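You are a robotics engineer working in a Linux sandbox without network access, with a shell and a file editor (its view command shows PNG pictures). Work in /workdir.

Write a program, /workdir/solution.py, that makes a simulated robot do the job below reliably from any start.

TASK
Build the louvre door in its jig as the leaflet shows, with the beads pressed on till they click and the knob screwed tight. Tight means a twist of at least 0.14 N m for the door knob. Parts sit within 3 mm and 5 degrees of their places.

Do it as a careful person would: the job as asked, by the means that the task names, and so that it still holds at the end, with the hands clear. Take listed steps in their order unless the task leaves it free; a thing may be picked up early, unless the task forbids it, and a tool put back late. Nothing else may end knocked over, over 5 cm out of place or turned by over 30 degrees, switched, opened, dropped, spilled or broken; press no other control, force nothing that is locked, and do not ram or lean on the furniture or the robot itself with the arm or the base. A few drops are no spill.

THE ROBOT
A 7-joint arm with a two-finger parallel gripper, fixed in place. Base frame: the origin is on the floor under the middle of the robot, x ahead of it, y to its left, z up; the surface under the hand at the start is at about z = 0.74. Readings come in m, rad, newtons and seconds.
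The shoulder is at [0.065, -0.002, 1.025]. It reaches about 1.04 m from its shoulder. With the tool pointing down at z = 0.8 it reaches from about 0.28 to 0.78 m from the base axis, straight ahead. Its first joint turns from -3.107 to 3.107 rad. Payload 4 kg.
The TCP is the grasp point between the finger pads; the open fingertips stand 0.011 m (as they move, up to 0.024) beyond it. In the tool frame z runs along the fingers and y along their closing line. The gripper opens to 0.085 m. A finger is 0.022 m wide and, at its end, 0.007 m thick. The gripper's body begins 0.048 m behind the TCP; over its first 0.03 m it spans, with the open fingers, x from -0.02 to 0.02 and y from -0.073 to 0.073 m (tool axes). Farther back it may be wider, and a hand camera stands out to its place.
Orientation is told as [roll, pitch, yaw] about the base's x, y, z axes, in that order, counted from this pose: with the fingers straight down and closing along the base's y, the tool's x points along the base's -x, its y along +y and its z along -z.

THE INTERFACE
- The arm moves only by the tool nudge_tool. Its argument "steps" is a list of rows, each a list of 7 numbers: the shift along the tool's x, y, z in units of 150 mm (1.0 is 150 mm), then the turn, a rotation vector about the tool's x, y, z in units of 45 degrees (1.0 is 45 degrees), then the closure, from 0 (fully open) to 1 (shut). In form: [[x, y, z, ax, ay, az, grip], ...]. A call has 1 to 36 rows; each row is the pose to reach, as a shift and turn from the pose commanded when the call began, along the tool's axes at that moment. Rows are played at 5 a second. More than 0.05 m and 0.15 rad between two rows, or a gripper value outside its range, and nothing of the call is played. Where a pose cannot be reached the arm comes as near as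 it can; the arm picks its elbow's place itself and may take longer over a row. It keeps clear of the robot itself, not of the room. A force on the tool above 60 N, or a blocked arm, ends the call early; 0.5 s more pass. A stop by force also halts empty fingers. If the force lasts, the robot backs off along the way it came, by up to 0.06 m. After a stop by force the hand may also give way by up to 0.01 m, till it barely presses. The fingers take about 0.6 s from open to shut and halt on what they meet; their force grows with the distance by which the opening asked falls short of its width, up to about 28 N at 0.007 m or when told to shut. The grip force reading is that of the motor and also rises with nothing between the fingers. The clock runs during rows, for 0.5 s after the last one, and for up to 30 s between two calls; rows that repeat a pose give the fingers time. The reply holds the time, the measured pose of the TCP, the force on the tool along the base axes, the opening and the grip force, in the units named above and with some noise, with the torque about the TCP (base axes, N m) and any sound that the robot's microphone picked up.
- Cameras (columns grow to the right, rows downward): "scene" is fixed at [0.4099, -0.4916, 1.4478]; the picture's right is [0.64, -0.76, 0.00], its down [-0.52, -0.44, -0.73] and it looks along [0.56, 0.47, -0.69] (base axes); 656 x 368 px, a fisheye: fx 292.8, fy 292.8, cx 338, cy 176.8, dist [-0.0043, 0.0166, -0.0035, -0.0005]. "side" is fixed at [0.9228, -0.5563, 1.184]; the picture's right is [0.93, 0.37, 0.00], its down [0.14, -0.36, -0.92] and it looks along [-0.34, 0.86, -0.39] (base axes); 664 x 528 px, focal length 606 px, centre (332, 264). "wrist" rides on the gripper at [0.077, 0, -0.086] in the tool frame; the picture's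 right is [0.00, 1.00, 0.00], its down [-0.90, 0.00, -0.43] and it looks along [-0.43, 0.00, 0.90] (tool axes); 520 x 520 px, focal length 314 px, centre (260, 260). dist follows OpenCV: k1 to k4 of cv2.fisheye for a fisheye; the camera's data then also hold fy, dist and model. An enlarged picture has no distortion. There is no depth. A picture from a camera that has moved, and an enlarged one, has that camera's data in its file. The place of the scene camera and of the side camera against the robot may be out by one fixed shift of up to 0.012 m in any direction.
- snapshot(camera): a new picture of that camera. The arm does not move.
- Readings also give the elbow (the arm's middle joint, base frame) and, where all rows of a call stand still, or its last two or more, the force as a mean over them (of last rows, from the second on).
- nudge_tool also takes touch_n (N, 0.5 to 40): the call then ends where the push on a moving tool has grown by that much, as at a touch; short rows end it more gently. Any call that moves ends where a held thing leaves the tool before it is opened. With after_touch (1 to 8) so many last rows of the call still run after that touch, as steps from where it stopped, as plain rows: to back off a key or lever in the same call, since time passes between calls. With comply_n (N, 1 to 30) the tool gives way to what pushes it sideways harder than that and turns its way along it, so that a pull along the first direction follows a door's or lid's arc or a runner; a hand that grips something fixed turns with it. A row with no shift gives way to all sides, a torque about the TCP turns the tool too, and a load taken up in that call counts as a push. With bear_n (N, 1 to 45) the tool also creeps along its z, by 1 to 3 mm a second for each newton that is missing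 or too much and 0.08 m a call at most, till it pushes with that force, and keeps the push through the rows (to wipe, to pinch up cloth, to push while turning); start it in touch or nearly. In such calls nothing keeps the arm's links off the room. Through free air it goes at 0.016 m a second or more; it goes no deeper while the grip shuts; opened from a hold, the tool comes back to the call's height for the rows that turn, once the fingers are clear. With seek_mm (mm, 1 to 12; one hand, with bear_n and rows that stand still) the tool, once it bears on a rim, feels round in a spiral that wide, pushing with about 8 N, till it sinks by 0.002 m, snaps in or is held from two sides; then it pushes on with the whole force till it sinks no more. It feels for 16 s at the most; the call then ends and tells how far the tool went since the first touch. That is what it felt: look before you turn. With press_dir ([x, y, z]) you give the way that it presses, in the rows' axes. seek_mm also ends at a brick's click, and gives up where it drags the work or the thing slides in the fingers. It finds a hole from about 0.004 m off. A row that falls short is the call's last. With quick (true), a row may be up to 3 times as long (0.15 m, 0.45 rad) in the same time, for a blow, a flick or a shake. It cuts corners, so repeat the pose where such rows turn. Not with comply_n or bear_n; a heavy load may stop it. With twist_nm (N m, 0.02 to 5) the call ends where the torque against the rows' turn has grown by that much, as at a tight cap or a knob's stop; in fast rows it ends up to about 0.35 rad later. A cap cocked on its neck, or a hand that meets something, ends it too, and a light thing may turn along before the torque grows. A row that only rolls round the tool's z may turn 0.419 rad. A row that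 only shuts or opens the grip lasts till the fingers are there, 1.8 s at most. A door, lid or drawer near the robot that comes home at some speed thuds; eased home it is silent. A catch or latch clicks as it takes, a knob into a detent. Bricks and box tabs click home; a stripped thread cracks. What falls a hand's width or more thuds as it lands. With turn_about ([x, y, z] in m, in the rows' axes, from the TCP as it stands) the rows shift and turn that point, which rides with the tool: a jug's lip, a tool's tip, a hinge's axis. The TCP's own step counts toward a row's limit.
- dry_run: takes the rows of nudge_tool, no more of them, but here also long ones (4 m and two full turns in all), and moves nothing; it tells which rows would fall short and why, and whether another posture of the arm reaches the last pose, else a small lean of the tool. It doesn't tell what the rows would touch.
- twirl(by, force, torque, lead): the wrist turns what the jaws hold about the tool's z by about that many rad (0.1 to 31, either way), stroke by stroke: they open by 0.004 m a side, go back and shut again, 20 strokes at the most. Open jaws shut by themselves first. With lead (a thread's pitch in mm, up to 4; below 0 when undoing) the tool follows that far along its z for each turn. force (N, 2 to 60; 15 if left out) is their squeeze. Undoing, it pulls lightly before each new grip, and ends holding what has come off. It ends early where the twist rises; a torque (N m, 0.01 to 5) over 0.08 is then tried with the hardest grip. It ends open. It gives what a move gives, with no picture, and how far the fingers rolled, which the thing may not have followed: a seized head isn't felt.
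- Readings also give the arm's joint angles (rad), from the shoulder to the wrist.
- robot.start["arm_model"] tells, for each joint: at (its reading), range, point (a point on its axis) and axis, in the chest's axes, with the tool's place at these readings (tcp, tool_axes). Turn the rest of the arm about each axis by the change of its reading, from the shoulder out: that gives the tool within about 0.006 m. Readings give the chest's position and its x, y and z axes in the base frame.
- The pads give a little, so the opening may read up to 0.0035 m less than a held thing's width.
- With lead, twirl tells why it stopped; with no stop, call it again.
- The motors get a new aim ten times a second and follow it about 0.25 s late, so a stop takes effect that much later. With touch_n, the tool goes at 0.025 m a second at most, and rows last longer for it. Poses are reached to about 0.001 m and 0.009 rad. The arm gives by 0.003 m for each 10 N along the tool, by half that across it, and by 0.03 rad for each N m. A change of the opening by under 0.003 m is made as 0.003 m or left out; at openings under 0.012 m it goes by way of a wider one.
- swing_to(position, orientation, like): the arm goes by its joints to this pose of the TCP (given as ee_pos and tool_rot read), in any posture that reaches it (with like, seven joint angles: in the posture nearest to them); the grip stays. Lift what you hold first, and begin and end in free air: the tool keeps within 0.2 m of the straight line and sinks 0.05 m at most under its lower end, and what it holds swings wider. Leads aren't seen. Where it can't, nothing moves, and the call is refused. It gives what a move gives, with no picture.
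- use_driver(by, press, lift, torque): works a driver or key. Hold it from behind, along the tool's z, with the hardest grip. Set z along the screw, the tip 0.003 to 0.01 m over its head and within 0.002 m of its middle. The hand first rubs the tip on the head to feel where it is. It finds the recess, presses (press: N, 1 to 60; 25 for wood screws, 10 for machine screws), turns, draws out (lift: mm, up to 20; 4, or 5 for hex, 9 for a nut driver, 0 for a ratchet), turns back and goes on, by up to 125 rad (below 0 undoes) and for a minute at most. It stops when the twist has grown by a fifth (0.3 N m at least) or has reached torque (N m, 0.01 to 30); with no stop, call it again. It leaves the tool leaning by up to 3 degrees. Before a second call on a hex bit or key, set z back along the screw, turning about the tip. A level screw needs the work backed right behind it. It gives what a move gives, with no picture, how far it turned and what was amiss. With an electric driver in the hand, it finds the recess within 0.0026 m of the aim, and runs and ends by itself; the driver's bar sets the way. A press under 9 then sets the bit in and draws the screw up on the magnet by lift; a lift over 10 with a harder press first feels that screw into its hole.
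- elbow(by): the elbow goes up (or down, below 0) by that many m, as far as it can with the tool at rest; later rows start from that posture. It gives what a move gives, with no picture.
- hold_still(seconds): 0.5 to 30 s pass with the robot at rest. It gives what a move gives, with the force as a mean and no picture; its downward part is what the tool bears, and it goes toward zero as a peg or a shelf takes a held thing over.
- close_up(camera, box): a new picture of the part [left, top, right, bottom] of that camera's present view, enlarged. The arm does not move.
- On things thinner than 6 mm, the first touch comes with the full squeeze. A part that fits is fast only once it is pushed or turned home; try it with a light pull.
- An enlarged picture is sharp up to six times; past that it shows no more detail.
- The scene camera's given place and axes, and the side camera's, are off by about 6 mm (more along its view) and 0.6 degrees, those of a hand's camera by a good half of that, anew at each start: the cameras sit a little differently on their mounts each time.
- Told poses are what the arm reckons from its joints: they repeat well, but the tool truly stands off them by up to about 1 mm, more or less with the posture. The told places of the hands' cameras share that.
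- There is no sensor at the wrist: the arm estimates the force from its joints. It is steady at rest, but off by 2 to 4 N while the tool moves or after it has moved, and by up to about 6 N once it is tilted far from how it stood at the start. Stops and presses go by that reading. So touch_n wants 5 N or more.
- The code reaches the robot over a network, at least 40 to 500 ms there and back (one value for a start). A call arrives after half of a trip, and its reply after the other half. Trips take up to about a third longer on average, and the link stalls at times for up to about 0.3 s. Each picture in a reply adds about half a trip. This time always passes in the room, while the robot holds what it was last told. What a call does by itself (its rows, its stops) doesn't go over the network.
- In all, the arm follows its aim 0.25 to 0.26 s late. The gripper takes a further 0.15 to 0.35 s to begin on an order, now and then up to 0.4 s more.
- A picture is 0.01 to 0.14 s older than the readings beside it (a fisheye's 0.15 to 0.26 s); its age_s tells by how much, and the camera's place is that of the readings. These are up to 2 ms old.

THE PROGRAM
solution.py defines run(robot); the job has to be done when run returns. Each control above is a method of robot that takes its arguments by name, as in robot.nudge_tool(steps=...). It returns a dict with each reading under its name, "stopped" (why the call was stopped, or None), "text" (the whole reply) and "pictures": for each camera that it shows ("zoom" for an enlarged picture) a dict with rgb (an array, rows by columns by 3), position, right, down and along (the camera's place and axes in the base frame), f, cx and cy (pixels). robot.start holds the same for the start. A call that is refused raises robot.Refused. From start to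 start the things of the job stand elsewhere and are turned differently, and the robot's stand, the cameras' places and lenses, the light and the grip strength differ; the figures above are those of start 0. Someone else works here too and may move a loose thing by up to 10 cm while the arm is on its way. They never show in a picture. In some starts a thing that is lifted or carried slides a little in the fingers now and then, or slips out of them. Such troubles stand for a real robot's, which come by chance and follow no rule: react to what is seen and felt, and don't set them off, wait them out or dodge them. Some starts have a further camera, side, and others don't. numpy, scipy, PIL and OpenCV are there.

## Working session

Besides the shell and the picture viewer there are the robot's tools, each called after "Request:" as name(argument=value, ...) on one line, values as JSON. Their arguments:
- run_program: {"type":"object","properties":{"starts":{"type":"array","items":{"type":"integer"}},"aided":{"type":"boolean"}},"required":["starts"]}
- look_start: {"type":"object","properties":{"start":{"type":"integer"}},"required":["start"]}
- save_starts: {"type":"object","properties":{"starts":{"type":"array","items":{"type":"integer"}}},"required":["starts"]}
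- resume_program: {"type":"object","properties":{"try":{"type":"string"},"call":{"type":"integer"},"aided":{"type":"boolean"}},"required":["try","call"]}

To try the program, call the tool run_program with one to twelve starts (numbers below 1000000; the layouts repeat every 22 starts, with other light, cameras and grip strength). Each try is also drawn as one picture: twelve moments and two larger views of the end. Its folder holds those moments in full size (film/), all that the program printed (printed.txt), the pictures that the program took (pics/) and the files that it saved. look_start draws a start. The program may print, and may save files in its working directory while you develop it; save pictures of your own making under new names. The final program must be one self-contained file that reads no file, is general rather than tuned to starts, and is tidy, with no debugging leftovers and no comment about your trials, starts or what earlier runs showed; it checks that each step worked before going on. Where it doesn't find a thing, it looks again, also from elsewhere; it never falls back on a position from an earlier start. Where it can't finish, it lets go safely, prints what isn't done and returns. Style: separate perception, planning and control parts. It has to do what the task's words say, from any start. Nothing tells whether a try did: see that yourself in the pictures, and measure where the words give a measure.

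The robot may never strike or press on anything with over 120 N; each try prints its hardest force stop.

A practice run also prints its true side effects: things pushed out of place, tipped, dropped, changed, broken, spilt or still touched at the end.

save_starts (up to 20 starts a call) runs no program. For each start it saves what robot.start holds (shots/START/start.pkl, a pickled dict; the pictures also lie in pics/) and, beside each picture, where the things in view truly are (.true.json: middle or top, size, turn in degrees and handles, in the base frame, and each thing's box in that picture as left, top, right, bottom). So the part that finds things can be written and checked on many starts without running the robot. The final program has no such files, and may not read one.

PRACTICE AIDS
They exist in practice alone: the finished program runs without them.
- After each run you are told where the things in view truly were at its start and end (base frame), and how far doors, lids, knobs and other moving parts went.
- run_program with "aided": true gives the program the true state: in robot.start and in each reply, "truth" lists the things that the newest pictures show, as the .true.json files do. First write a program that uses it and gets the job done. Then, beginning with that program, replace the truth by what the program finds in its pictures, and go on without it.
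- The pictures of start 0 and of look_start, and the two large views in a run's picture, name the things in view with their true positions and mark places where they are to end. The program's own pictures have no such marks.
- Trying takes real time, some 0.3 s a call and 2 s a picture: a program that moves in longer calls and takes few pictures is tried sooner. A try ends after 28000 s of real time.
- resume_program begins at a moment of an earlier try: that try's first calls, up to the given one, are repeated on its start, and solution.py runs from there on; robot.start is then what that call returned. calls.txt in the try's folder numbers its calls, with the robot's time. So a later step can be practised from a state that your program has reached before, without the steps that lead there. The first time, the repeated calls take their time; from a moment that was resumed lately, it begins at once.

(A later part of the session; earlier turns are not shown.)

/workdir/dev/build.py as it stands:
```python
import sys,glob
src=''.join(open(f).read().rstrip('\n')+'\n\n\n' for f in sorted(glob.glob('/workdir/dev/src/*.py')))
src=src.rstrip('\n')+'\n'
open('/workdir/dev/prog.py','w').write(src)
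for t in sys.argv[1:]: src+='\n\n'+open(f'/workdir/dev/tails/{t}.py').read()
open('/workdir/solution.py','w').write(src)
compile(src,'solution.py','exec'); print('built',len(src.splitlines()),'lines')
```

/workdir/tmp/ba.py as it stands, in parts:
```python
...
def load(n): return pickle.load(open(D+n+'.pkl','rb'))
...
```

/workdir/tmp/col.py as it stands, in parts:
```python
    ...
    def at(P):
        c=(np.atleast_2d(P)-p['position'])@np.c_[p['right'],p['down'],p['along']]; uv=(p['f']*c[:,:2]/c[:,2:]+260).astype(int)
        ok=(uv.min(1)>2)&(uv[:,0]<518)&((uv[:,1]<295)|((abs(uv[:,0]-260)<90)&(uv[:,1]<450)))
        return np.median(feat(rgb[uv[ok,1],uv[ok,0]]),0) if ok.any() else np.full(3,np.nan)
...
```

```bash
cd /workdir && cat > dev/src/00_head.py <<'E'
"""Builds the louvre door in its jig: stiles, rails, pegs, slats, beads and knob.

Lengths are in millimetres, angles in degrees, forces in newtons and poses are 4 x 4 matrices.
Each part has its x along its length and its z up, and is gripped across its y.
The jig's x runs to the robot's right, its y away from the robot, and z = 0 is the top of its board.

Sections: geometry, the kit, perception, planning, control, the job.
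"""
import itertools

import cv2
import numpy as np
from scipy.ndimage import gaussian_filter1d
from scipy.optimize import least_squares
from scipy.spatial import ConvexHull
from scipy.spatial.transform import Rotation


class Setback(Exception):
    """A step has not worked out."""


# ======================================================================================
# Geometry
# ======================================================================================

def frame(position=(0, 0, 0), axes=np.eye(3)):
    pose = np.eye(4)
    pose[:3, :3], pose[:3, 3] = axes, position
    return pose


def shift(x=0.0, y=0.0, z=0.0):
    return frame((x, y, z))


def turn(x=0.0, y=0.0, z=0.0):
    """The rotation with this rotation vector."""
    return frame(axes=Rotation.from_rotvec([x, y, z], degrees=True).as_matrix())


def offset(six):
    return shift(*six[:3]) @ turn(*six[3:])


def difference(start, end):
    """The six numbers for which start @ offset(six) is end."""
    step = inv(start) @ end
    return np.r_[step[:3, 3], Rotation.from_matrix(step[:3, :3]).as_rotvec(degrees=True)]


def inv(pose):
    return frame(-pose[:3, :3].T @ pose[:3, 3], pose[:3, :3].T)


def apply(pose, points):
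    return np.asarray(points, float) @ pose[:3, :3].T + pose[:3, 3]


def norm(vectors):
    return np.linalg.norm(vectors, axis=-1)


def heading(vector):
    return np.degrees(np.arctan2(vector[1], vector[0]))


def wrap(angle, period=360):
    return (angle + period / 2) % period - period / 2


def ramp(values, zero, one):
    return np.clip((values - zero) / (one - zero), 0, 1)


def grid(*axes):
    return np.array(list(itertools.product(*axes)), float)


def span(low, high, step):
    return np.linspace(low, high, int(np.ceil(abs(high - low) / step)) + 1)


def box(x, y, z):
    """Corners of a box; each argument is a (low, high) pair or a half size."""
    return grid(*[(-side, side) if np.isscalar(side) else side for side in (x, y, z)])


def lathe(*profile, centre=(0, 0)):
    """Corners of a round body about z with this profile of (radius, z) pairs."""
    angles = np.radians(np.arange(0, 360, 12))
    return np.array([(centre[0] + r * np.cos(a), centre[1] + r * np.sin(a), z) for r, z in profile for a in angles])


class Shape:
    """A rigid body made of convex solids, with the round spots and notch edges on its top."""

    def __init__(self, name, solids, spots=(), notches=(), extras=()):
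        self.name = name
        self.solids = list(solids)      # these give the outline in a picture
        self.spots = list(spots)        # (centre, radius, +1 if bright or -1 if dark)
        self.notches = list(notches)    # (start, end, direction of the darker side)
        self.planes = [np.unique(ConvexHull(s).equations.round(5), axis=0) for s in (*solids, *extras)]
        corners = np.vstack((*solids, *extras))
        self.low, self.high = corners.min(0), corners.max(0)

    def distance(self, points):
        """A lower bound of each point's distance from the body; negative inside."""
        return np.min([(points @ p[:, :3].T + p[:, 3]).max(1) for p in self.planes], axis=0)

    def skin(self, step=15):
        """Points on the body's bounding box."""
        points = grid(*[span(a, b, step) for a, b in zip(self.low, self.high)])
        return points[((points == self.low) | (points == self.high)).any(1)]


class Thing:
    """A shape at a pose in the base frame."""

    def __init__(self, shape, pose):
        self.shape, self.pose = shape, pose

    @property
    def position(self):
        return self.pose[:3, 3]
E
cat > dev/src/10_kit.py <<'E'
# ======================================================================================
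# The kit and the hand
# ======================================================================================

TABLE_Z = 740.0
BOARD = 12.0                            # thickness of the jig's board
STILE_Y, RAIL_X = 88.0, 147.0           # middles of the stiles and rails in the jig
SLOT_X = 10.2 + 26.0 * np.arange(-4, 5)  # middles of the slots' mouths along a stile
PIN_X, PIN_Y = 91.0, 9.5                # a bead's pins on a stile, y towards the slots
STUD_Y = -13.0


def stile_shape(name, side):
    """A stile with its slots towards `side` (+1 or -1 along y); z = 0 is its underside."""
    spots = [((x, 0, 15), 4.4, -1) for x in (-RAIL_X, RAIL_X)]
    spots += [((x, side * PIN_Y, 30), 2.9, -1) for x in (-PIN_X, PIN_X)]
    notches = []
    for x in SLOT_X:
        notches.append(((x - 5.45, side * 15, 30), (x - 5.45, side * 21, 30), (1, 0, 0)))
        notches.append(((x - 4.5, side * 14, 30), (x + 2, side * 14, 30), (0, side, 0)))
    stud = [lathe((3, 30), (3, 42), centre=(0, STUD_Y))] if side > 0 else []
    return Shape(name, [box(168, 22, (0, 15)), box(126, 22, (0, 30))], spots, notches, stud)


KNOB_STILE = stile_shape('knob stile', 1)
PLAIN_STILE = stile_shape('plain stile', -1)
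RAIL = Shape('rail', [box(110, 21, (15, 30)), box(66, 21, (0, 30))],
             spots=[((x, 0, 30), 4.4, -1) for x in (-STILE_Y, STILE_Y)])
PEG = Shape('peg', [lathe((3, 0), (4, 1.5), (4, 40.5), (3, 42))])
SLAT = Shape('slat', [np.vstack([box(73.5, 3, (1.5, 28.5)), box(73.5, 1.5, (0, 30))])])
BEAD = Shape('bead', [box(122, 12, (0, 8))], extras=[lathe((2.5, -7), (2.5, 0), centre=(x, 0)) for x in (-PIN_X, PIN_X)])
KNOB = Shape('knob', [lathe((9, 0), (8, 14)), lathe((8, 12), (15, 16), (16, 18), (16, 25), (14, 28), (7, 30))])

JIG = Shape('jig', [box(195, 136.5, (-BOARD, 0))],
            spots=[((sx * x, sy * y, 10.1), 3.15, 1)
                   for x, y in ((138.8, 120.7), (178.7, 80.6)) for sx in (-1, 1) for sy in (-1, 1)],
            extras=[box(157, (110.4, 129), (0, 10)), box(157, (-129, -110.4), (0, 10)),
                    box((168.4, 187), 99, (0, 10)), box((-187, -168.4), 99, (0, 10)), box(118, 65.5, (0, 3))])
RACK = Shape('slat rack', [box(62, 122, (0, 22))])
BLOCK = Shape('peg block', [box(33, 33, (0, 22))])
REST = Shape('bead rest', [box(66, 39, (0, 25))])
LEAFLET = Shape('leaflet', [np.vstack([box(215, (0, 190), (0, 4)), box(215, (110, 130), (250, 255))])])

CAMERA_MOUNT = frame((76.7, 0, -86), np.array([[0, 1, 0], [-0.9026, 0, -0.4305], [-0.4305, 0, 0.9026]]).T)
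FULL_GAP = 85.0


def fingertip(gap):
    """How far the fingertips stand beyond the TCP at this opening."""
    return 24.2 - 57 * (1 - np.sqrt(1 - ((gap / 2 - 5.5) / 57) ** 2))


def finger_solids(gap):
    """Pads, their backing, the links and the palm, in the tool frame."""
    half, tip = gap / 2, fingertip(gap)
    finger = [box(11, (half, half + 7.5), (tip - 38, tip)),
              box(9, (half, half + 14), (tip - 38, tip - 5)),
              np.vstack([box(19, (half, half + 16), (tip - 50, tip - 37)), box(19, (5, 22), (-80, -72))]),
              np.vstack([box(9, (half + 8, half + 34), (tip - 56, tip - 41)), box(9, (50, 74), (-90, -74))])]
    return finger + [solid * (1, -1, 1) for solid in finger] + [box(20, 30, (-80, -48))]


def hand_points(gap):
    """Points on the outside of the hand, its camera and the wrist, in the tool frame."""
    half, tip = gap / 2, fingertip(gap)
    pad = grid((-11, -5.5, 0, 5.5, 11), (half, half + 7.5), (tip, tip - 6, tip - 12, tip - 24))
    backing = grid((-9, 0, 9), [half + 14], (tip - 5, tip - 12, tip - 24))
    links = grid((-19, 0, 19), (half + 8, half + 16), [tip - 37])
    elbows = np.vstack([grid((-9, 9), [half + 34], (tip - 41, tip - 52)), grid((-9, 9), [74], (-74, -90))])
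    finger = np.vstack([pad, backing, links, elbows])
    boxes = [box(20, 20, (-75, -48)), box((-66, -38), 19, (-110, -64)), box((62, 104), 22, (-110, -72)),
             box((45, 95), 46, (-170, -125))]
    wrist = lathe(*[(47, z) for z in (-90, -130, -170, -220, -270, -320)])[::3]
    return np.vstack([finger, finger * (1, -1, 1), *boxes, wrist])
E
cat > dev/src/20_perception.py <<'E'
# ======================================================================================
# Perception
# ======================================================================================

class Optics:
    """What has been learnt about the hand camera: its error of mounting and its colours."""

    def __init__(self):
        self.mount_error = np.eye(4)
        self.table_colour = None


class View:
    """One picture of the hand camera."""

    def __init__(self, picture, gap, optics):
        self.rgb = np.ascontiguousarray(picture['rgb'][..., :3])
        self.focal, self.centre = picture['f'], np.array([picture['cx'], picture['cy']]) - 0.5
        axes = Rotation.from_matrix(np.column_stack([picture[k] for k in ('right', 'down', 'along')])).as_matrix()
        self.told = frame(1000 * np.asarray(picture['position']), axes)
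        self.optics = optics
        self.hidden = np.zeros(self.rgb.shape[:2], np.uint8)
        for solid in finger_solids(gap):
            self.paint(self.hidden, self.pixels(apply(inv(CAMERA_MOUNT @ optics.mount_error), solid)), self.focal / 60)
        self.hidden[[0, 1, -2, -1]] = self.hidden[:, [0, 1, -2, -1]] = 1

    @property
    def pose(self):
        return self.told @ self.optics.mount_error

    @property
    def hand(self):
        """The pose of the tool when the picture was taken."""
        return self.told @ inv(CAMERA_MOUNT)

    def pixels(self, local):
        return self.focal * local[..., :2] / np.maximum(local[..., 2:], 5) + self.centre

    def project(self, points):
        return self.pixels(apply(inv(self.pose), points))

    def scale(self, points):
        """Pixels per millimetre at these points."""
        return self.focal / np.maximum(apply(inv(self.pose), points)[..., 2], 5)

    def sample(self, pixels, image=None, border=0):
        flat = np.asarray(pixels, np.float32).reshape(-1, pixels.shape[-2], 2)
        image = self.rgb.astype(np.float32) if image is None else image
        values = cv2.remap(image, flat, None, cv2.INTER_LINEAR, borderValue=(border,) * 4)
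        return values.reshape(pixels.shape[:-1] + image.shape[2:])

    def covered(self, screens=()):
        """The mask of the pixels that the hand or these things take up."""
        mask = self.hidden.copy()
        for thing in screens:
            for solid in thing.shape.solids:
                corners = apply(thing.pose, solid)
                self.paint(mask, self.project(corners), 1 + 0.8 * self.scale(corners.mean(0)))
        return mask

    @staticmethod
    def paint(mask, pixels, margin=0):
        hull = cv2.convexHull(np.clip(pixels, -30000, 30000).round().astype(np.int32))
        cv2.fillConvexPoly(mask, hull, 1)
        if margin:
            cv2.polylines(mask, [hull], True, 1, int(min(2 * margin + 1, 200)))


# ---- materials and the plan view -----------------------------------------------------

MATERIALS = ('table', 'wood', 'walnut', 'steel', 'brass', 'paper', 'light')


def log_colour(view):
    red, green, blue = cv2.split(np.log(cv2.GaussianBlur(view.rgb.astype(np.float32), (0, 0), 0.7) + 6))
    return np.dstack([red - green, blue - green, green])


def table_colour(views):
    """The median colour of the green table top, or None where too little of it shows."""
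    colours = np.vstack([log_colour(view)[view.hidden == 0][::7] for view in views])
    green = colours[(colours[:, 0] < -0.07) & (colours[:, 1] < 0) & (colours[:, 2] > 4)]
    return np.median(green, axis=0) if len(green) > 1500 else None


def materials(view):
    """For each pixel, how much it looks like each of MATERIALS (0 to 1)."""
    reference, own = view.optics.table_colour.copy(), table_colour([view])
    if own is not None:
        reference[2] = own[2]
    warm, blue, light = cv2.split((log_colour(view) - reference).astype(np.float32))
    yellow = warm - blue + 0.2 * ramp(view.rgb[..., 0].astype(np.float32), 245, 253) * ramp(blue, 0.02, -0.03)
    bright = ramp(light, -0.2, 0.02)
    return np.dstack([ramp(warm, 0.17, 0.09) * ramp(abs(blue), 0.15, 0.09) * ramp(light, -1.2, -0.9),
                      ramp(yellow, 0.28, 0.38) * bright,
                      ramp(warm, 0.17, 0.27) * ramp(light, 0.05, -0.08) * ramp(blue, -0.2, -0.1),
                      ramp(blue, 0.1, 0.16) * ramp(warm, 0.32, 0.25),
                      ramp(blue, -0.25, -0.38) * ramp(light, -0.3, 0),
                      ramp(yellow, 0.36, 0.3) * ramp(warm, 0.1, 0.17) * bright,
                      ramp(light, -0.8, 0.6)]).astype(np.float32)


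class PlanView:
    """The materials that some pictures show in a level plane, seen as from straight above."""

    CELL = 2.0

    def __init__(self, views, height, low, high):
        self.height, self.origin = height, np.asarray(low[:2], float)
        x, y = np.meshgrid(*[np.arange(a, b, self.CELL) for a, b in zip(low[:2], high[:2])])
        points = np.dstack([x, y, np.full_like(x, height)])
        total, weights = np.zeros(x.shape + (len(MATERIALS),), np.float32), np.zeros(x.shape, np.float32)
        for view in views:
            if not hasattr(view, 'materials'):
                view.materials = materials(view)
            pixels, eye = view.project(points), view.pose[:3, 3]
            steepness = (eye[2] - height) / norm(points - eye)
            weight = (view.sample(pixels, view.hidden, 1) == 0) * (steepness > 0.5) * steepness ** 12
            total += weight[..., None] * np.dstack([view.sample(pixels, view.materials[..., :4].copy()),
                                                    view.sample(pixels, view.materials[..., 4:].copy())])
            weights += weight
        self.layers = {name: total[..., k] / np.maximum(weights, 1e-9) for k, name in enumerate(MATERIALS)}
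        self.layers['seen'] = (weights > 0).astype(np.float32)

    def cells(self, points):
        return (np.asarray(points)[..., :2] - self.origin) / self.CELL

    def places(self, mask, stride=2):
        return np.argwhere(mask[::stride, ::stride])[:, ::-1] * stride * self.CELL + self.origin

    def erase(self, thing, margin=2):
        """Takes a thing that is already known out of the plan."""
        mask = np.zeros(self.layers['seen'].shape, np.uint8)
        View.paint(mask, self.cells(apply(thing.pose, box(*zip(thing.shape.low, thing.shape.high)))), margin / self.CELL)
        for name in ('wood', 'walnut', 'brass', 'paper'):
            self.layers[name][mask > 0] = 0

    def scores(self, pattern, places, yaws):
        """How well the pattern matches at each yaw (rows) and place (columns)."""
        result = np.zeros((len(yaws), len(places)), np.float32)
        cells = self.cells(places).astype(np.float32)
        for row, yaw in zip(result, yaws):
            axes = turn(z=yaw)[:2, :2] / self.CELL
            for layer, weight, points in pattern.zones:
                where = cells[:, None] + (points @ axes.T).astype(np.float32)
                row += weight * cv2.remap(self.layers[layer], where, None, cv2.INTER_LINEAR).mean(1)
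        return result

    def find(self, pattern, count, within=None):
        """The best matches of a pattern as (score, level pose at the table's height)."""
        layer, _, points = pattern.zones[0]
        seeds = cv2.blur(self.layers[layer], (pattern.blur, pattern.blur)) > 0.25
        places = self.places(seeds if within is None else seeds & within)[:30000]
        yaws = np.arange(0, pattern.period, min(pattern.period, np.degrees(7 / norm(points).max())))
        if not len(places):
            return []
        scores, found = self.scores(pattern, places, yaws), []
        while len(found) < count and scores.max() > 0.7 * pattern.least:
            row, column = np.unravel_index(scores.argmax(), scores.shape)
            near = places[column] + grid(span(-5, 5, 1), span(-5, 5, 1))
            turns = yaws[row] + np.linspace(-1, 1, 9) * pattern.period / len(yaws)
            fine = self.scores(pattern, near, turns)
            row, column = np.unravel_index(fine.argmax(), fine.shape)
            pose = shift(*near[column], TABLE_Z) @ turn(z=turns[row])
            if fine.max() > pattern.least:
                found.append((fine.max(), pose))
            local = apply(inv(pose), np.c_[places, np.full(len(places), TABLE_Z)])[:, :2]
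            scores[:, (abs(local) < abs(points).max(0) + 10).all(1)] = 0
        return found


class Pattern:
    """How a thing looks from above: zones of (layer, weight, points), the first of them its body."""

    def __init__(self, height, period, least, blur, *zones):
        self.height, self.period, self.least, self.blur, self.zones = height, period, least, blur, zones


def bar_pattern(layer, height, length, width, least):
    """A bar of this half length and half width with something else around it."""
    along, across = span(6 - length, length - 6, 12), span(4 - width, width - 4, 12)
    return Pattern(height, 180, least, 5, (layer, 0.6, grid(along, across)),
                   (layer, 0.4, grid((4 - length, length - 4), across)),
                   (layer, -0.5, grid(along, (-width - 6, width + 6))),
                   (layer, -0.5, grid((-length - 7, length + 7), across)))


def ring(radius, count=12, centres=((0, 0),)):
    angles = np.arange(count) * 2 * np.pi / count
    return np.vstack([centre + radius * np.c_[np.cos(angles), np.sin(angles)] for centre in np.asarray(centres)])


PEG_HOLES = grid((-18, 18), (-18, 18))
JIG_PATTERN = Pattern(15, 180, 0.5, 15, ('steel', 0.5, grid(span(-110, 110, 28), span(-58, 58, 29))),
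                      ('steel', 0.5, np.vstack([grid(span(-120, 120, 30), (-120, 120)), grid((-178, 178), span(-60, 60, 20))])),
                      ('steel', -1, np.vstack([grid(span(-120, 120, 30), (-73, 73)), grid((-126, 126), span(-60, 60, 20))])))
STILE_PATTERN = bar_pattern('wood', 26, 168, 20, 0.55)
RAIL_PATTERN = bar_pattern('wood', 30, 110, 21, 0.55)
BEAD_PATTERN = bar_pattern('walnut', 28, 122, 12, 0.5)
RACK_PATTERN = Pattern(45, 180, 0.6, 15, ('wood', 0.7, grid(span(-68, 68, 20), 26 * np.arange(-4, 5))),
                       ('light', 1.5, grid(span(-40, 40, 20), 26 * np.arange(-4, 5))),
                       ('light', -1.5, grid(span(-40, 40, 20), 26 * np.arange(-3.5, 4))),
                       ('wood', -0.4, grid((-80, 80), 26 * np.arange(-4, 5))),
                       ('wood', -0.4, grid(span(-68, 68, 20), (-130, 130))))
BLOCK_PATTERN = Pattern(22, 90, 0.6, 9, ('wood', 0.8, np.vstack([ring(8, 4), ring(18, 4), ring(28, 4), box(29, 29, 0)[::2, :2]])),
                        ('walnut', 0.6, ring(1.5, 4, PEG_HOLES)),
                        ('wood', -1, np.vstack([grid((-40, 40), span(-30, 30, 15)), grid(span(-30, 30, 15), (-40, 40))])))
KNOB_PATTERN = Pattern(24, 30, 0.55, 3, ('wood', 0.5, np.vstack([ring(5), ring(12)])), ('brass', 0.6, ring(11)),
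                       ('wood', -0.7, ring(22, 24)), ('paper', -1, ring(30, 24)))
LEAFLET_PATTERN = Pattern(0, 360, 0.55, 3, ('paper', 0.8, grid(span(-200, 200, 16), [5])),
                          ('paper', -0.8, grid(span(-200, 200, 16), [-5])),
                          ('paper', 0.2, grid((-204, 204), (4, 8))), ('paper', -0.2, grid((-222, 222), (0, 4))))
E
cat > tmp/det0.py <<'E'
import sys,pickle,time; sys.path.insert(0,'dev')
from prog import *
np.set_printoptions(precision=2,suppress=True,linewidth=200)
def loadviews(d):
    o=Optics(); V=[View(p,p['gap']*1000,o) for p in pickle.load(open(d+'/survey.pkl','rb'))]; o.table_colour=table_colour(V); return V
if __name__=='__main__':
  out=[]
  for d in sys.argv[1:]:
    V=loadviews(d); t=time.time(); P=PlanView(V,765,(-200,-850),(1200,1100)); print(time.time()-t)
    L=P.layers
    out.append(np.hstack([np.dstack([L['steel'],L['table'],L['wood']]),np.dstack([L['paper'],L['brass'],L['walnut']])])[::-1]*255)
  cv2.imwrite('tmp/a.png',np.vstack(out))
  v=V[3]; im=v.rgb[...,::-1].copy(); im[v.hidden>0,2]=160; cv2.imwrite('tmp/b.png',im)
E
python3 dev/build.py && python3 tmp/det0.py runs/008_start0 runs/008_start1
```

```text
built 415 lines
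1.361114740371704
1.2265138626098633[ WARN:0@3.273] global loadsave.cpp:1063 imwrite_ Unsupported depth image for selected encoder is fallbacked to CV_8U.
```

View /workdir/tmp/a.png

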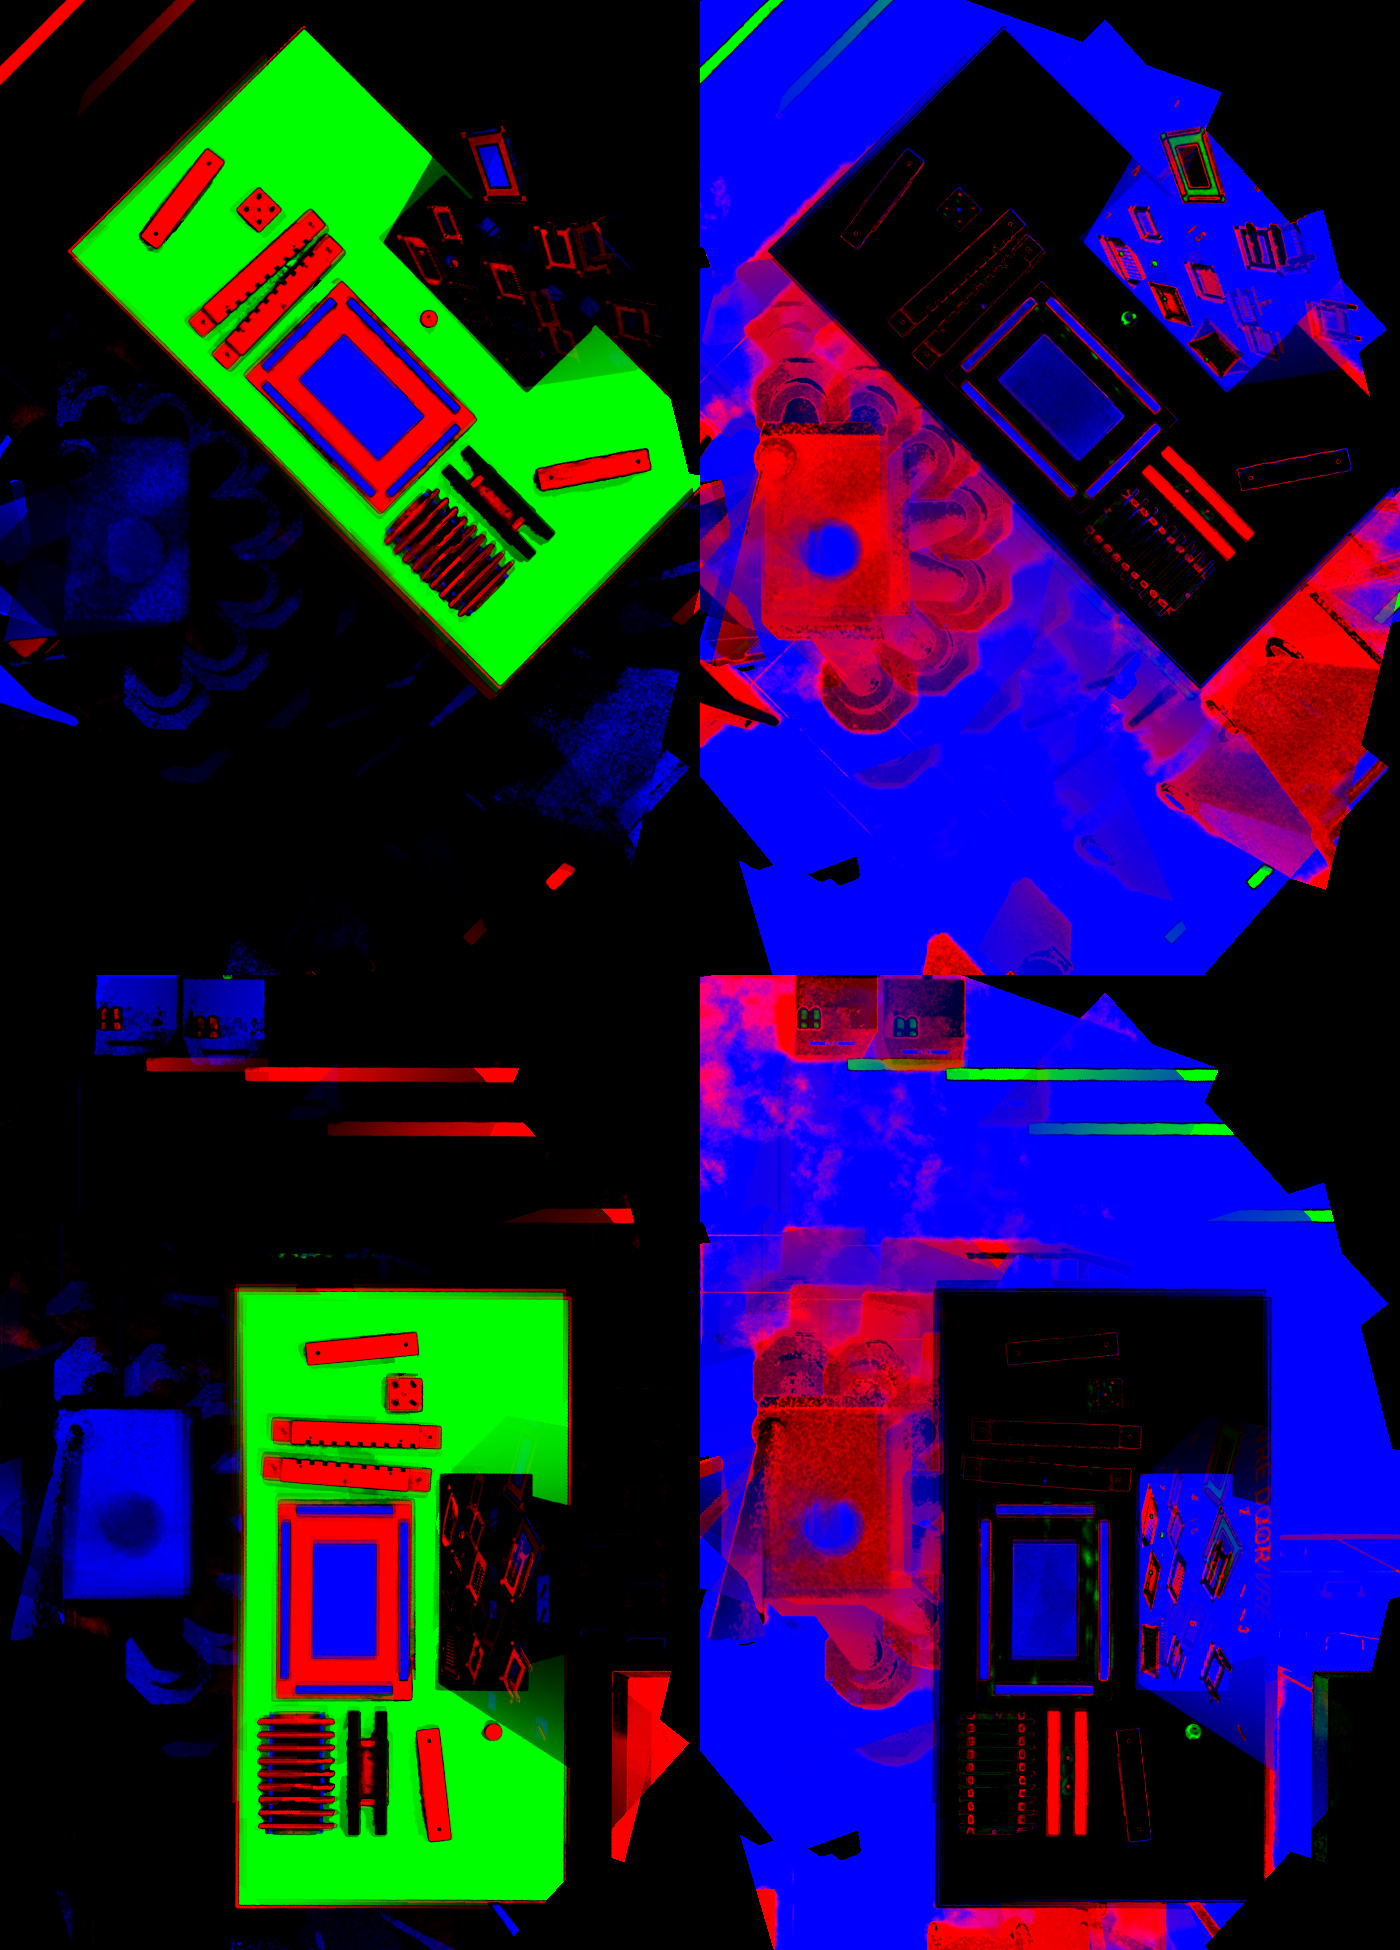

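```bash
cd /workdir && cat > dev/src/22_fit.py <<'E'
# ---- fitting a shape to the edges in pictures ----------------------------------------

OUTLINE, NOTCH, SPOT = range(3)


def along_edges(view, pose, starts, ends, pitch=6):
    """Points along these edges of a shape: (points, their edge's index, share of a full sample)."""
    length = norm(view.project(apply(pose, ends)) - view.project(apply(pose, starts)))
    counts = np.clip(np.round(length / pitch), 1, 300).astype(int)
    edge = np.repeat(np.arange(len(starts)), counts)
    part = np.concatenate([(np.arange(n) + 0.5) / n for n in counts])
    return starts[edge] + part[:, None] * (ends - starts)[edge], edge, np.minimum(length / pitch, 1)[edge]


def normals_in_picture(view, pose, starts, ends, beside):
    """Unit normals of these edges in the picture, pointing away from the points `beside` them."""
    a, b, c = (view.project(apply(pose, points)) for points in (starts, ends, beside))
    normals = (b - a)[:, ::-1] * (1, -1) / np.maximum(norm(b - a), 1e-9)[:, None]
    return normals * np.where(((c - a) * normals).sum(1) > 0, -1, 1)[:, None]


class Edges:
    """Samples of the edges that a shape at some pose should show in one picture."""

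    def __init__(self, view, shape, pose, covered):
        self.view = view
        groups = self.outline(shape, pose) + self.marks(shape, pose)
        points, normals, weights, kinds = (np.concatenate(column) for column in zip(*groups))
        pixels = view.project(apply(pose, points))
        clear = view.sample(pixels[:, None] + normals[:, None] * [[-2], [0], [2]], covered, 1).max(1) == 0
        self.points, self.normals, self.weights, self.kinds = points[clear], normals[clear], weights[clear], kinds[clear]
        self.pixels = pixels[clear]
        self.scale = view.scale(apply(pose, self.points))
        self.covered = covered

    def outline(self, shape, pose):
        hulls, groups = [], []
        for solid in shape.solids:
            pixels = self.view.project(apply(pose, solid))
            starts = solid[cv2.convexHull(pixels.astype(np.float32), returnPoints=False).ravel()]
            ends = np.roll(starts, -1, axis=0)
            normals = normals_in_picture(self.view, pose, starts, ends, np.tile(solid.mean(0), (len(starts), 1)))
            hulls.append((starts, ends, normals, (normals * self.view.project(apply(pose, starts))).sum(1)))
        for own in hulls:
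            points, edge, weights = along_edges(self.view, pose, own[0], own[1])
            outside = self.view.project(apply(pose, points)) + 0.5 * own[2][edge]
            keep = np.ones(len(points), bool)
            for other in hulls:
                keep &= (outside @ other[2].T > other[3]).any(1)
            groups.append((points[keep], own[2][edge][keep], weights[keep], np.full(keep.sum(), OUTLINE)))
        return groups

    def marks(self, shape, pose):
        """Notches and the rims of spots; their normals point to the brighter side."""
        if apply(inv(pose), self.view.pose[:3, 3])[2] < shape.high[2] + 20:
            return []
        lines = [(NOTCH, a, b, np.add(a, dark)) for a, b, dark in shape.notches]
        for centre, radius, sign in shape.spots:
            rim = centre + np.c_[ring(radius / np.cos(np.pi / 24), 24), np.zeros(24)]
            lines += [(SPOT, a, b, a + sign * (a - centre)) for a, b in zip(rim, np.roll(rim, -1, axis=0))]
        if not lines:
            return []
        kinds, starts, ends, darker = (np.array(column) for column in zip(*lines))
        points, edge, weights = along_edges(self.view, pose, starts, ends, pitch=3)
        return [(points, normals_in_picture(self.view, pose, starts, ends, darker)[edge], weights, kinds[edge])]

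    def responses(self, reach):
        """Offsets along the normals (pixels), and how much each looks like the edge expected."""
        half = np.ceil(reach * np.median(self.scale) + 1.5)
        steps = np.arange(-half - 4, half + 4.1, 0.5)
        across = self.pixels[:, None] + self.normals[:, None] * steps[:, None]
        tangents = self.normals[:, None, ::-1] * (1, -1)
        colours = np.mean([self.view.sample(across + k * tangents) for k in (-1.2, 0, 1.2)], axis=0)
        slope = 2 * gaussian_filter1d(colours, 2, axis=1, order=1)
        inside = np.roll(gaussian_filter1d(colours, 2, axis=1), 5, axis=1) + 6
        warm = np.log(inside[..., 0] / inside[..., 2]) - self.view.optics.table_colour[:2] @ (1, -1)
        response = np.where((self.kinds == OUTLINE)[:, None], norm(slope) * (0.2 + 0.8 * ramp(warm, 0.1, 0.25)),
                            np.maximum(slope.sum(2), 0) / np.sqrt(3))
        response /= 20 + gaussian_filter1d(colours.mean(2), 4, axis=1) / 8
        response *= self.view.sample(across, self.covered, 1) == 0
        return steps[8:-8], response[:, 8:-8]

    def measure(self, reach):
        """Finds for each sample the edge within `reach` millimetres of it."""
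        self.targets = self.strength = np.zeros(len(self.points))
        if not len(self.points):
            return self
        steps, response = self.responses(reach)
        peaks = (response >= np.roll(response, 1, 1)) & (response > np.roll(response, -1, 1))
        peaks[:, [0, -1]] = False
        merit = peaks * np.sqrt(response) * np.exp(-0.7 * (steps / steps[-1]) ** 2)
        rows, best = np.arange(len(merit)), np.clip(merit.argmax(1), 1, len(steps) - 2)
        before, peak, after = (response[rows, best + k] for k in (-1, 0, 1))
        found = steps[best] + 0.25 * np.clip((after - before) / np.maximum(2 * peak - before - after, 1e-6), -1, 1)
        self.targets = (self.pixels * self.normals).sum(1) + found
        self.strength = ramp(peak, 0.07, 0.3) * (merit.max(1) > 0)
        return self

    def misses(self, pose):
        """Distances (mm) of the samples from the edges found, were the shape at this pose."""
        return ((self.view.project(apply(pose, self.points)) * self.normals).sum(1) - self.targets) / self.scale

    def residuals(self, pose, tolerance):
        """The misses, weighted so that a least-squares fit heeds far-off edges little."""
        spread = np.hypot(tolerance, 0.35 / self.scale)
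        misses = self.misses(pose) / spread
        weight = self.weights * self.strength * np.where(self.kinds == SPOT, 2, 1)
        return np.sign(misses) * np.sqrt(weight * np.log1p(misses ** 2))

    def agreement(self, pose):
        """For each sample, whether a clear edge lies where the pose has it."""
        return ramp(self.strength, 0.1, 0.4) * (abs(self.misses(pose)) < np.hypot(0.45, 0.9 / self.scale))


class Fit:
    """The pose at which a shape matches some pictures best, starting from a guess.

    `freedom` tells how far each of the pose's six numbers may be off, in the shape's own axes about `pivot`.
    """

    def __init__(self, views, shape, guess, freedom, reach=4.0, screens=(), pivot=(0, 0, 0)):
        self.shape, self.pose = shape, guess
        freedom, amounts = np.asarray(freedom, float), np.zeros(6)
        covers = [view.covered(screens) for view in views]
        about, back = guess @ shift(*pivot), inv(shift(*pivot))

        def posed(values):
            return about @ offset(values * freedom) @ back

        for step in (reach, reach, reach / 2, min(reach / 2, 1.2), 0.7, 0.5):
            self.edges = [Edges(v, shape, self.pose, c).measure(step) for v, c in zip(views, covers)]
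            amounts = least_squares(
                lambda values: np.concatenate([values] + [e.residuals(posed(values), step / 4) for e in self.edges]),
                amounts, method='lm', max_nfev=60, diff_step=None).x
            self.pose = posed(amounts)
        self.weights = np.concatenate([e.weights for e in self.edges])
        self.kinds = np.concatenate([e.kinds for e in self.edges])
        self.agreed = np.concatenate([e.agreement(self.pose) for e in self.edges])

    def support(self, *kinds):
        """The share of the edges in view (of these kinds) that the pictures bear out."""
        weights = self.weights * (np.isin(self.kinds, kinds) if kinds else 1)
        return float(weights @ self.agreed / (weights.sum() + 3))


def calibrate(views, guess):
    """Finds the camera's error of mounting from pictures of the jig's screws; returns the jig's pose and the fit's error."""
    optics = views[0].optics
    poses = [Fit([view], JIG, guess, (8, 8, 3, 1, 1, 2), reach=8).pose for view in views]
    freedom, values = np.array([4, 4, 4, 0.5, 0.5, 0.5, 10, 10, 1, 0.05, 0.05, 3]), np.zeros(12)
    for reach in (1.5, 0.8):
        edges = [Edges(view, JIG, pose, view.hidden).measure(reach) for view, pose in zip(views, poses)]

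        def residuals(values, tolerance):
            optics.mount_error = offset((values * freedom)[:6])
            pose = guess @ offset((values * freedom)[6:])
            return np.concatenate([3 * values] + [e.residuals(pose, tolerance)[e.kinds == SPOT] for e in edges])

        for tolerance in (5, 0.5):
            values = least_squares(residuals, values, args=(tolerance,), method='lm').x
        residuals(values, 1)
        poses = [guess @ offset((values * freedom)[6:])] * len(views)
    misses = np.concatenate([e.misses(poses[0])[(e.kinds == SPOT) & (e.strength > 0.3)] for e in edges])
    return poses[0], np.median(abs(misses)) if len(misses) > 100 else np.inf
E
cat > dev/viz.py <<'E'
import sys,pickle,time; sys.path.insert(0,'/workdir/dev')
from prog import *
np.set_printoptions(precision=2,suppress=True,linewidth=200)
def draw(fit,k=2,idx=None):
    out=[]
    for e in fit.edges:
        im=cv2.resize(e.view.rgb[...,::-1],None,fx=k,fy=k,interpolation=cv2.INTER_CUBIC)
        im[cv2.resize(e.covered,None,fx=k,fy=k,interpolation=cv2.INTER_NEAREST)>0,0]=90
        px=e.view.project(apply(fit.pose,e.points)); ag=e.agreement(fit.pose)
        for p,a in zip(px,ag): cv2.circle(im,tuple((((p+.5)*k-.5)*16).astype(int)),14,(255,255,0) if a>.5 else (0,0,255),-1,cv2.LINE_AA,4)
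        out.append(im)
    return out
def tile(ims,cols,W=None,name='tmp/a.png'):
    W=W or ims[0].shape[0]; ims=[cv2.resize(i,(W,W),interpolation=cv2.INTER_AREA) for i in ims]
    while len(ims)%cols: ims.append(0*ims[0])
    cv2.imwrite('/workdir/'+name,np.vstack([np.hstack(ims[k:k+cols]) for k in range(0,len(ims),cols)]))
def six(T): return difference(np.eye(4),T)
E
cat > tmp/fit0.py <<'E'
import sys; sys.path.insert(0,'dev')
from viz import *
o=Optics()
def V(n,d='runs/005_start1'): p=pickle.load(open(f'{d}/{n}.pkl','rb')); return View(p,p['gap']*1000,o)
o.table_colour=table_colour([V('j0'),V('bead1')])
guess=shift(487,-148,752)@turn(z=-89)
for names in ([f'j{k}' for k in range(8)],[f'j{k}_{i}' for k in range(8) for i in range(4)],[f'j{k}' for k in range(4)],[f'j{k}' for k in range(4,8)]):
    o.mount_error=np.eye(4); t=time.time(); vs=[V(n) for n in names]; J,err=calibrate(vs,guess); print(six(J),six(o.mount_error),err,time.time()-t)
    if len(names)==32: keep=o.mount_error.copy(); J0=J
o.mount_error=keep
f=Fit([V('j1'),V('j3_0')],JIG,J0,(2,2,1,.1,.1,.5),reach=2); print(six(f.pose),f.support(),f.support(SPOT)); ims=draw(f)
for shp in (KNOB_STILE,PLAIN_STILE):
  for fl in (0,180):
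    t=time.time(); f=Fit([V('s12')],shp,shift(489,97,740)@turn(z=-5+fl),(5,5,.5,.2,.2,3)); print(shp.name,fl,six(f.pose),f.support(OUTLINE),f.support(NOTCH),f.support(SPOT),time.time()-t)
    if shp is KNOB_STILE and fl==0: ims+=draw(f)
f=Fit([V('rail')],RAIL,shift(523,352,740)@turn(z=5),(5,5,.5,.2,.2,3)); print(six(f.pose),f.support(OUTLINE),f.support(SPOT)); ims+=draw(f)
f=Fit([V('bead1')],BEAD,shift(506,-493,765)@turn(z=89),(5,5,.5,.2,.2,3)); print(six(f.pose),f.support(OUTLINE)); ims+=draw(f)
f=Fit([V('slat')],SLAT,shift(391,-393,755)@turn(z=1),(5,5,.5,2,.2,3)); print(six(f.pose),f.support(OUTLINE)); ims+=draw(f)
tile(ims,3,660)
E
python3 dev/build.py && python3 tmp/fit0.py
```

```text
built 581 lines
[ 484.82 -151.32  752.03    0.     -0.01  -90.13] [-0.46  2.25 -1.01 -0.14  0.15 -0.03] 0.21115297765267693 0.760124683380127
[ 484.86 -151.28  752.12    0.02   -0.02  -90.04] [-0.64  2.66 -1.07 -0.08  0.18 -0.1 ] 0.20987755231938793 2.6280598640441895
[ 484.85 -151.31  751.99    0.01   -0.    -90.13] [-0.57  1.88 -0.98 -0.19  0.16 -0.02] 0.2604623810798067 0.38187623023986816
[ 484.76 -151.3   751.85    0.     -0.    -90.18] [-0.22  2.35 -0.85 -0.11  0.11  0.01] 0.15912792890751806 0.3566927909851074
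[ 485.16 -151.11  751.55   -0.01   -0.08  -90.08] 0.9602289001333953 0.9497260423688608
knob stile 0 [487.72  96.95 740.09  -0.87   0.08  -4.45] 0.7150837988826816 0.9230769230769231 0.760143098254018 0.06704545021057129
knob stile 180 [487.58  96.95 740.13   0.01   1.1  175.55] 0.7262569832402235 0.05901121383506952 0.49529794486876677 0.06919550895690918
plain stile 0 [487.58  96.95 740.13  -0.72   0.01  -4.44] 0.7318435754189944 0.03743075373211488 0.4952471582044811 0.06817889213562012
plain stile 180 [487.65  96.94 740.04   0.09   1.18 175.56] 0.7374301675977654 0.24273465863479238 0.7184277284732148 0.07073235511779785
[521.33 348.74 740.3    0.14  -0.13   5.72] 0.9790209790209791 0.8850115295166322
[ 505.38 -491.34  763.88    0.09    0.14   89.69] 0.6681177936820577
[ 389.54 -392.2   754.98    0.6    -0.02   -0.06] 0.8572019724426152
```

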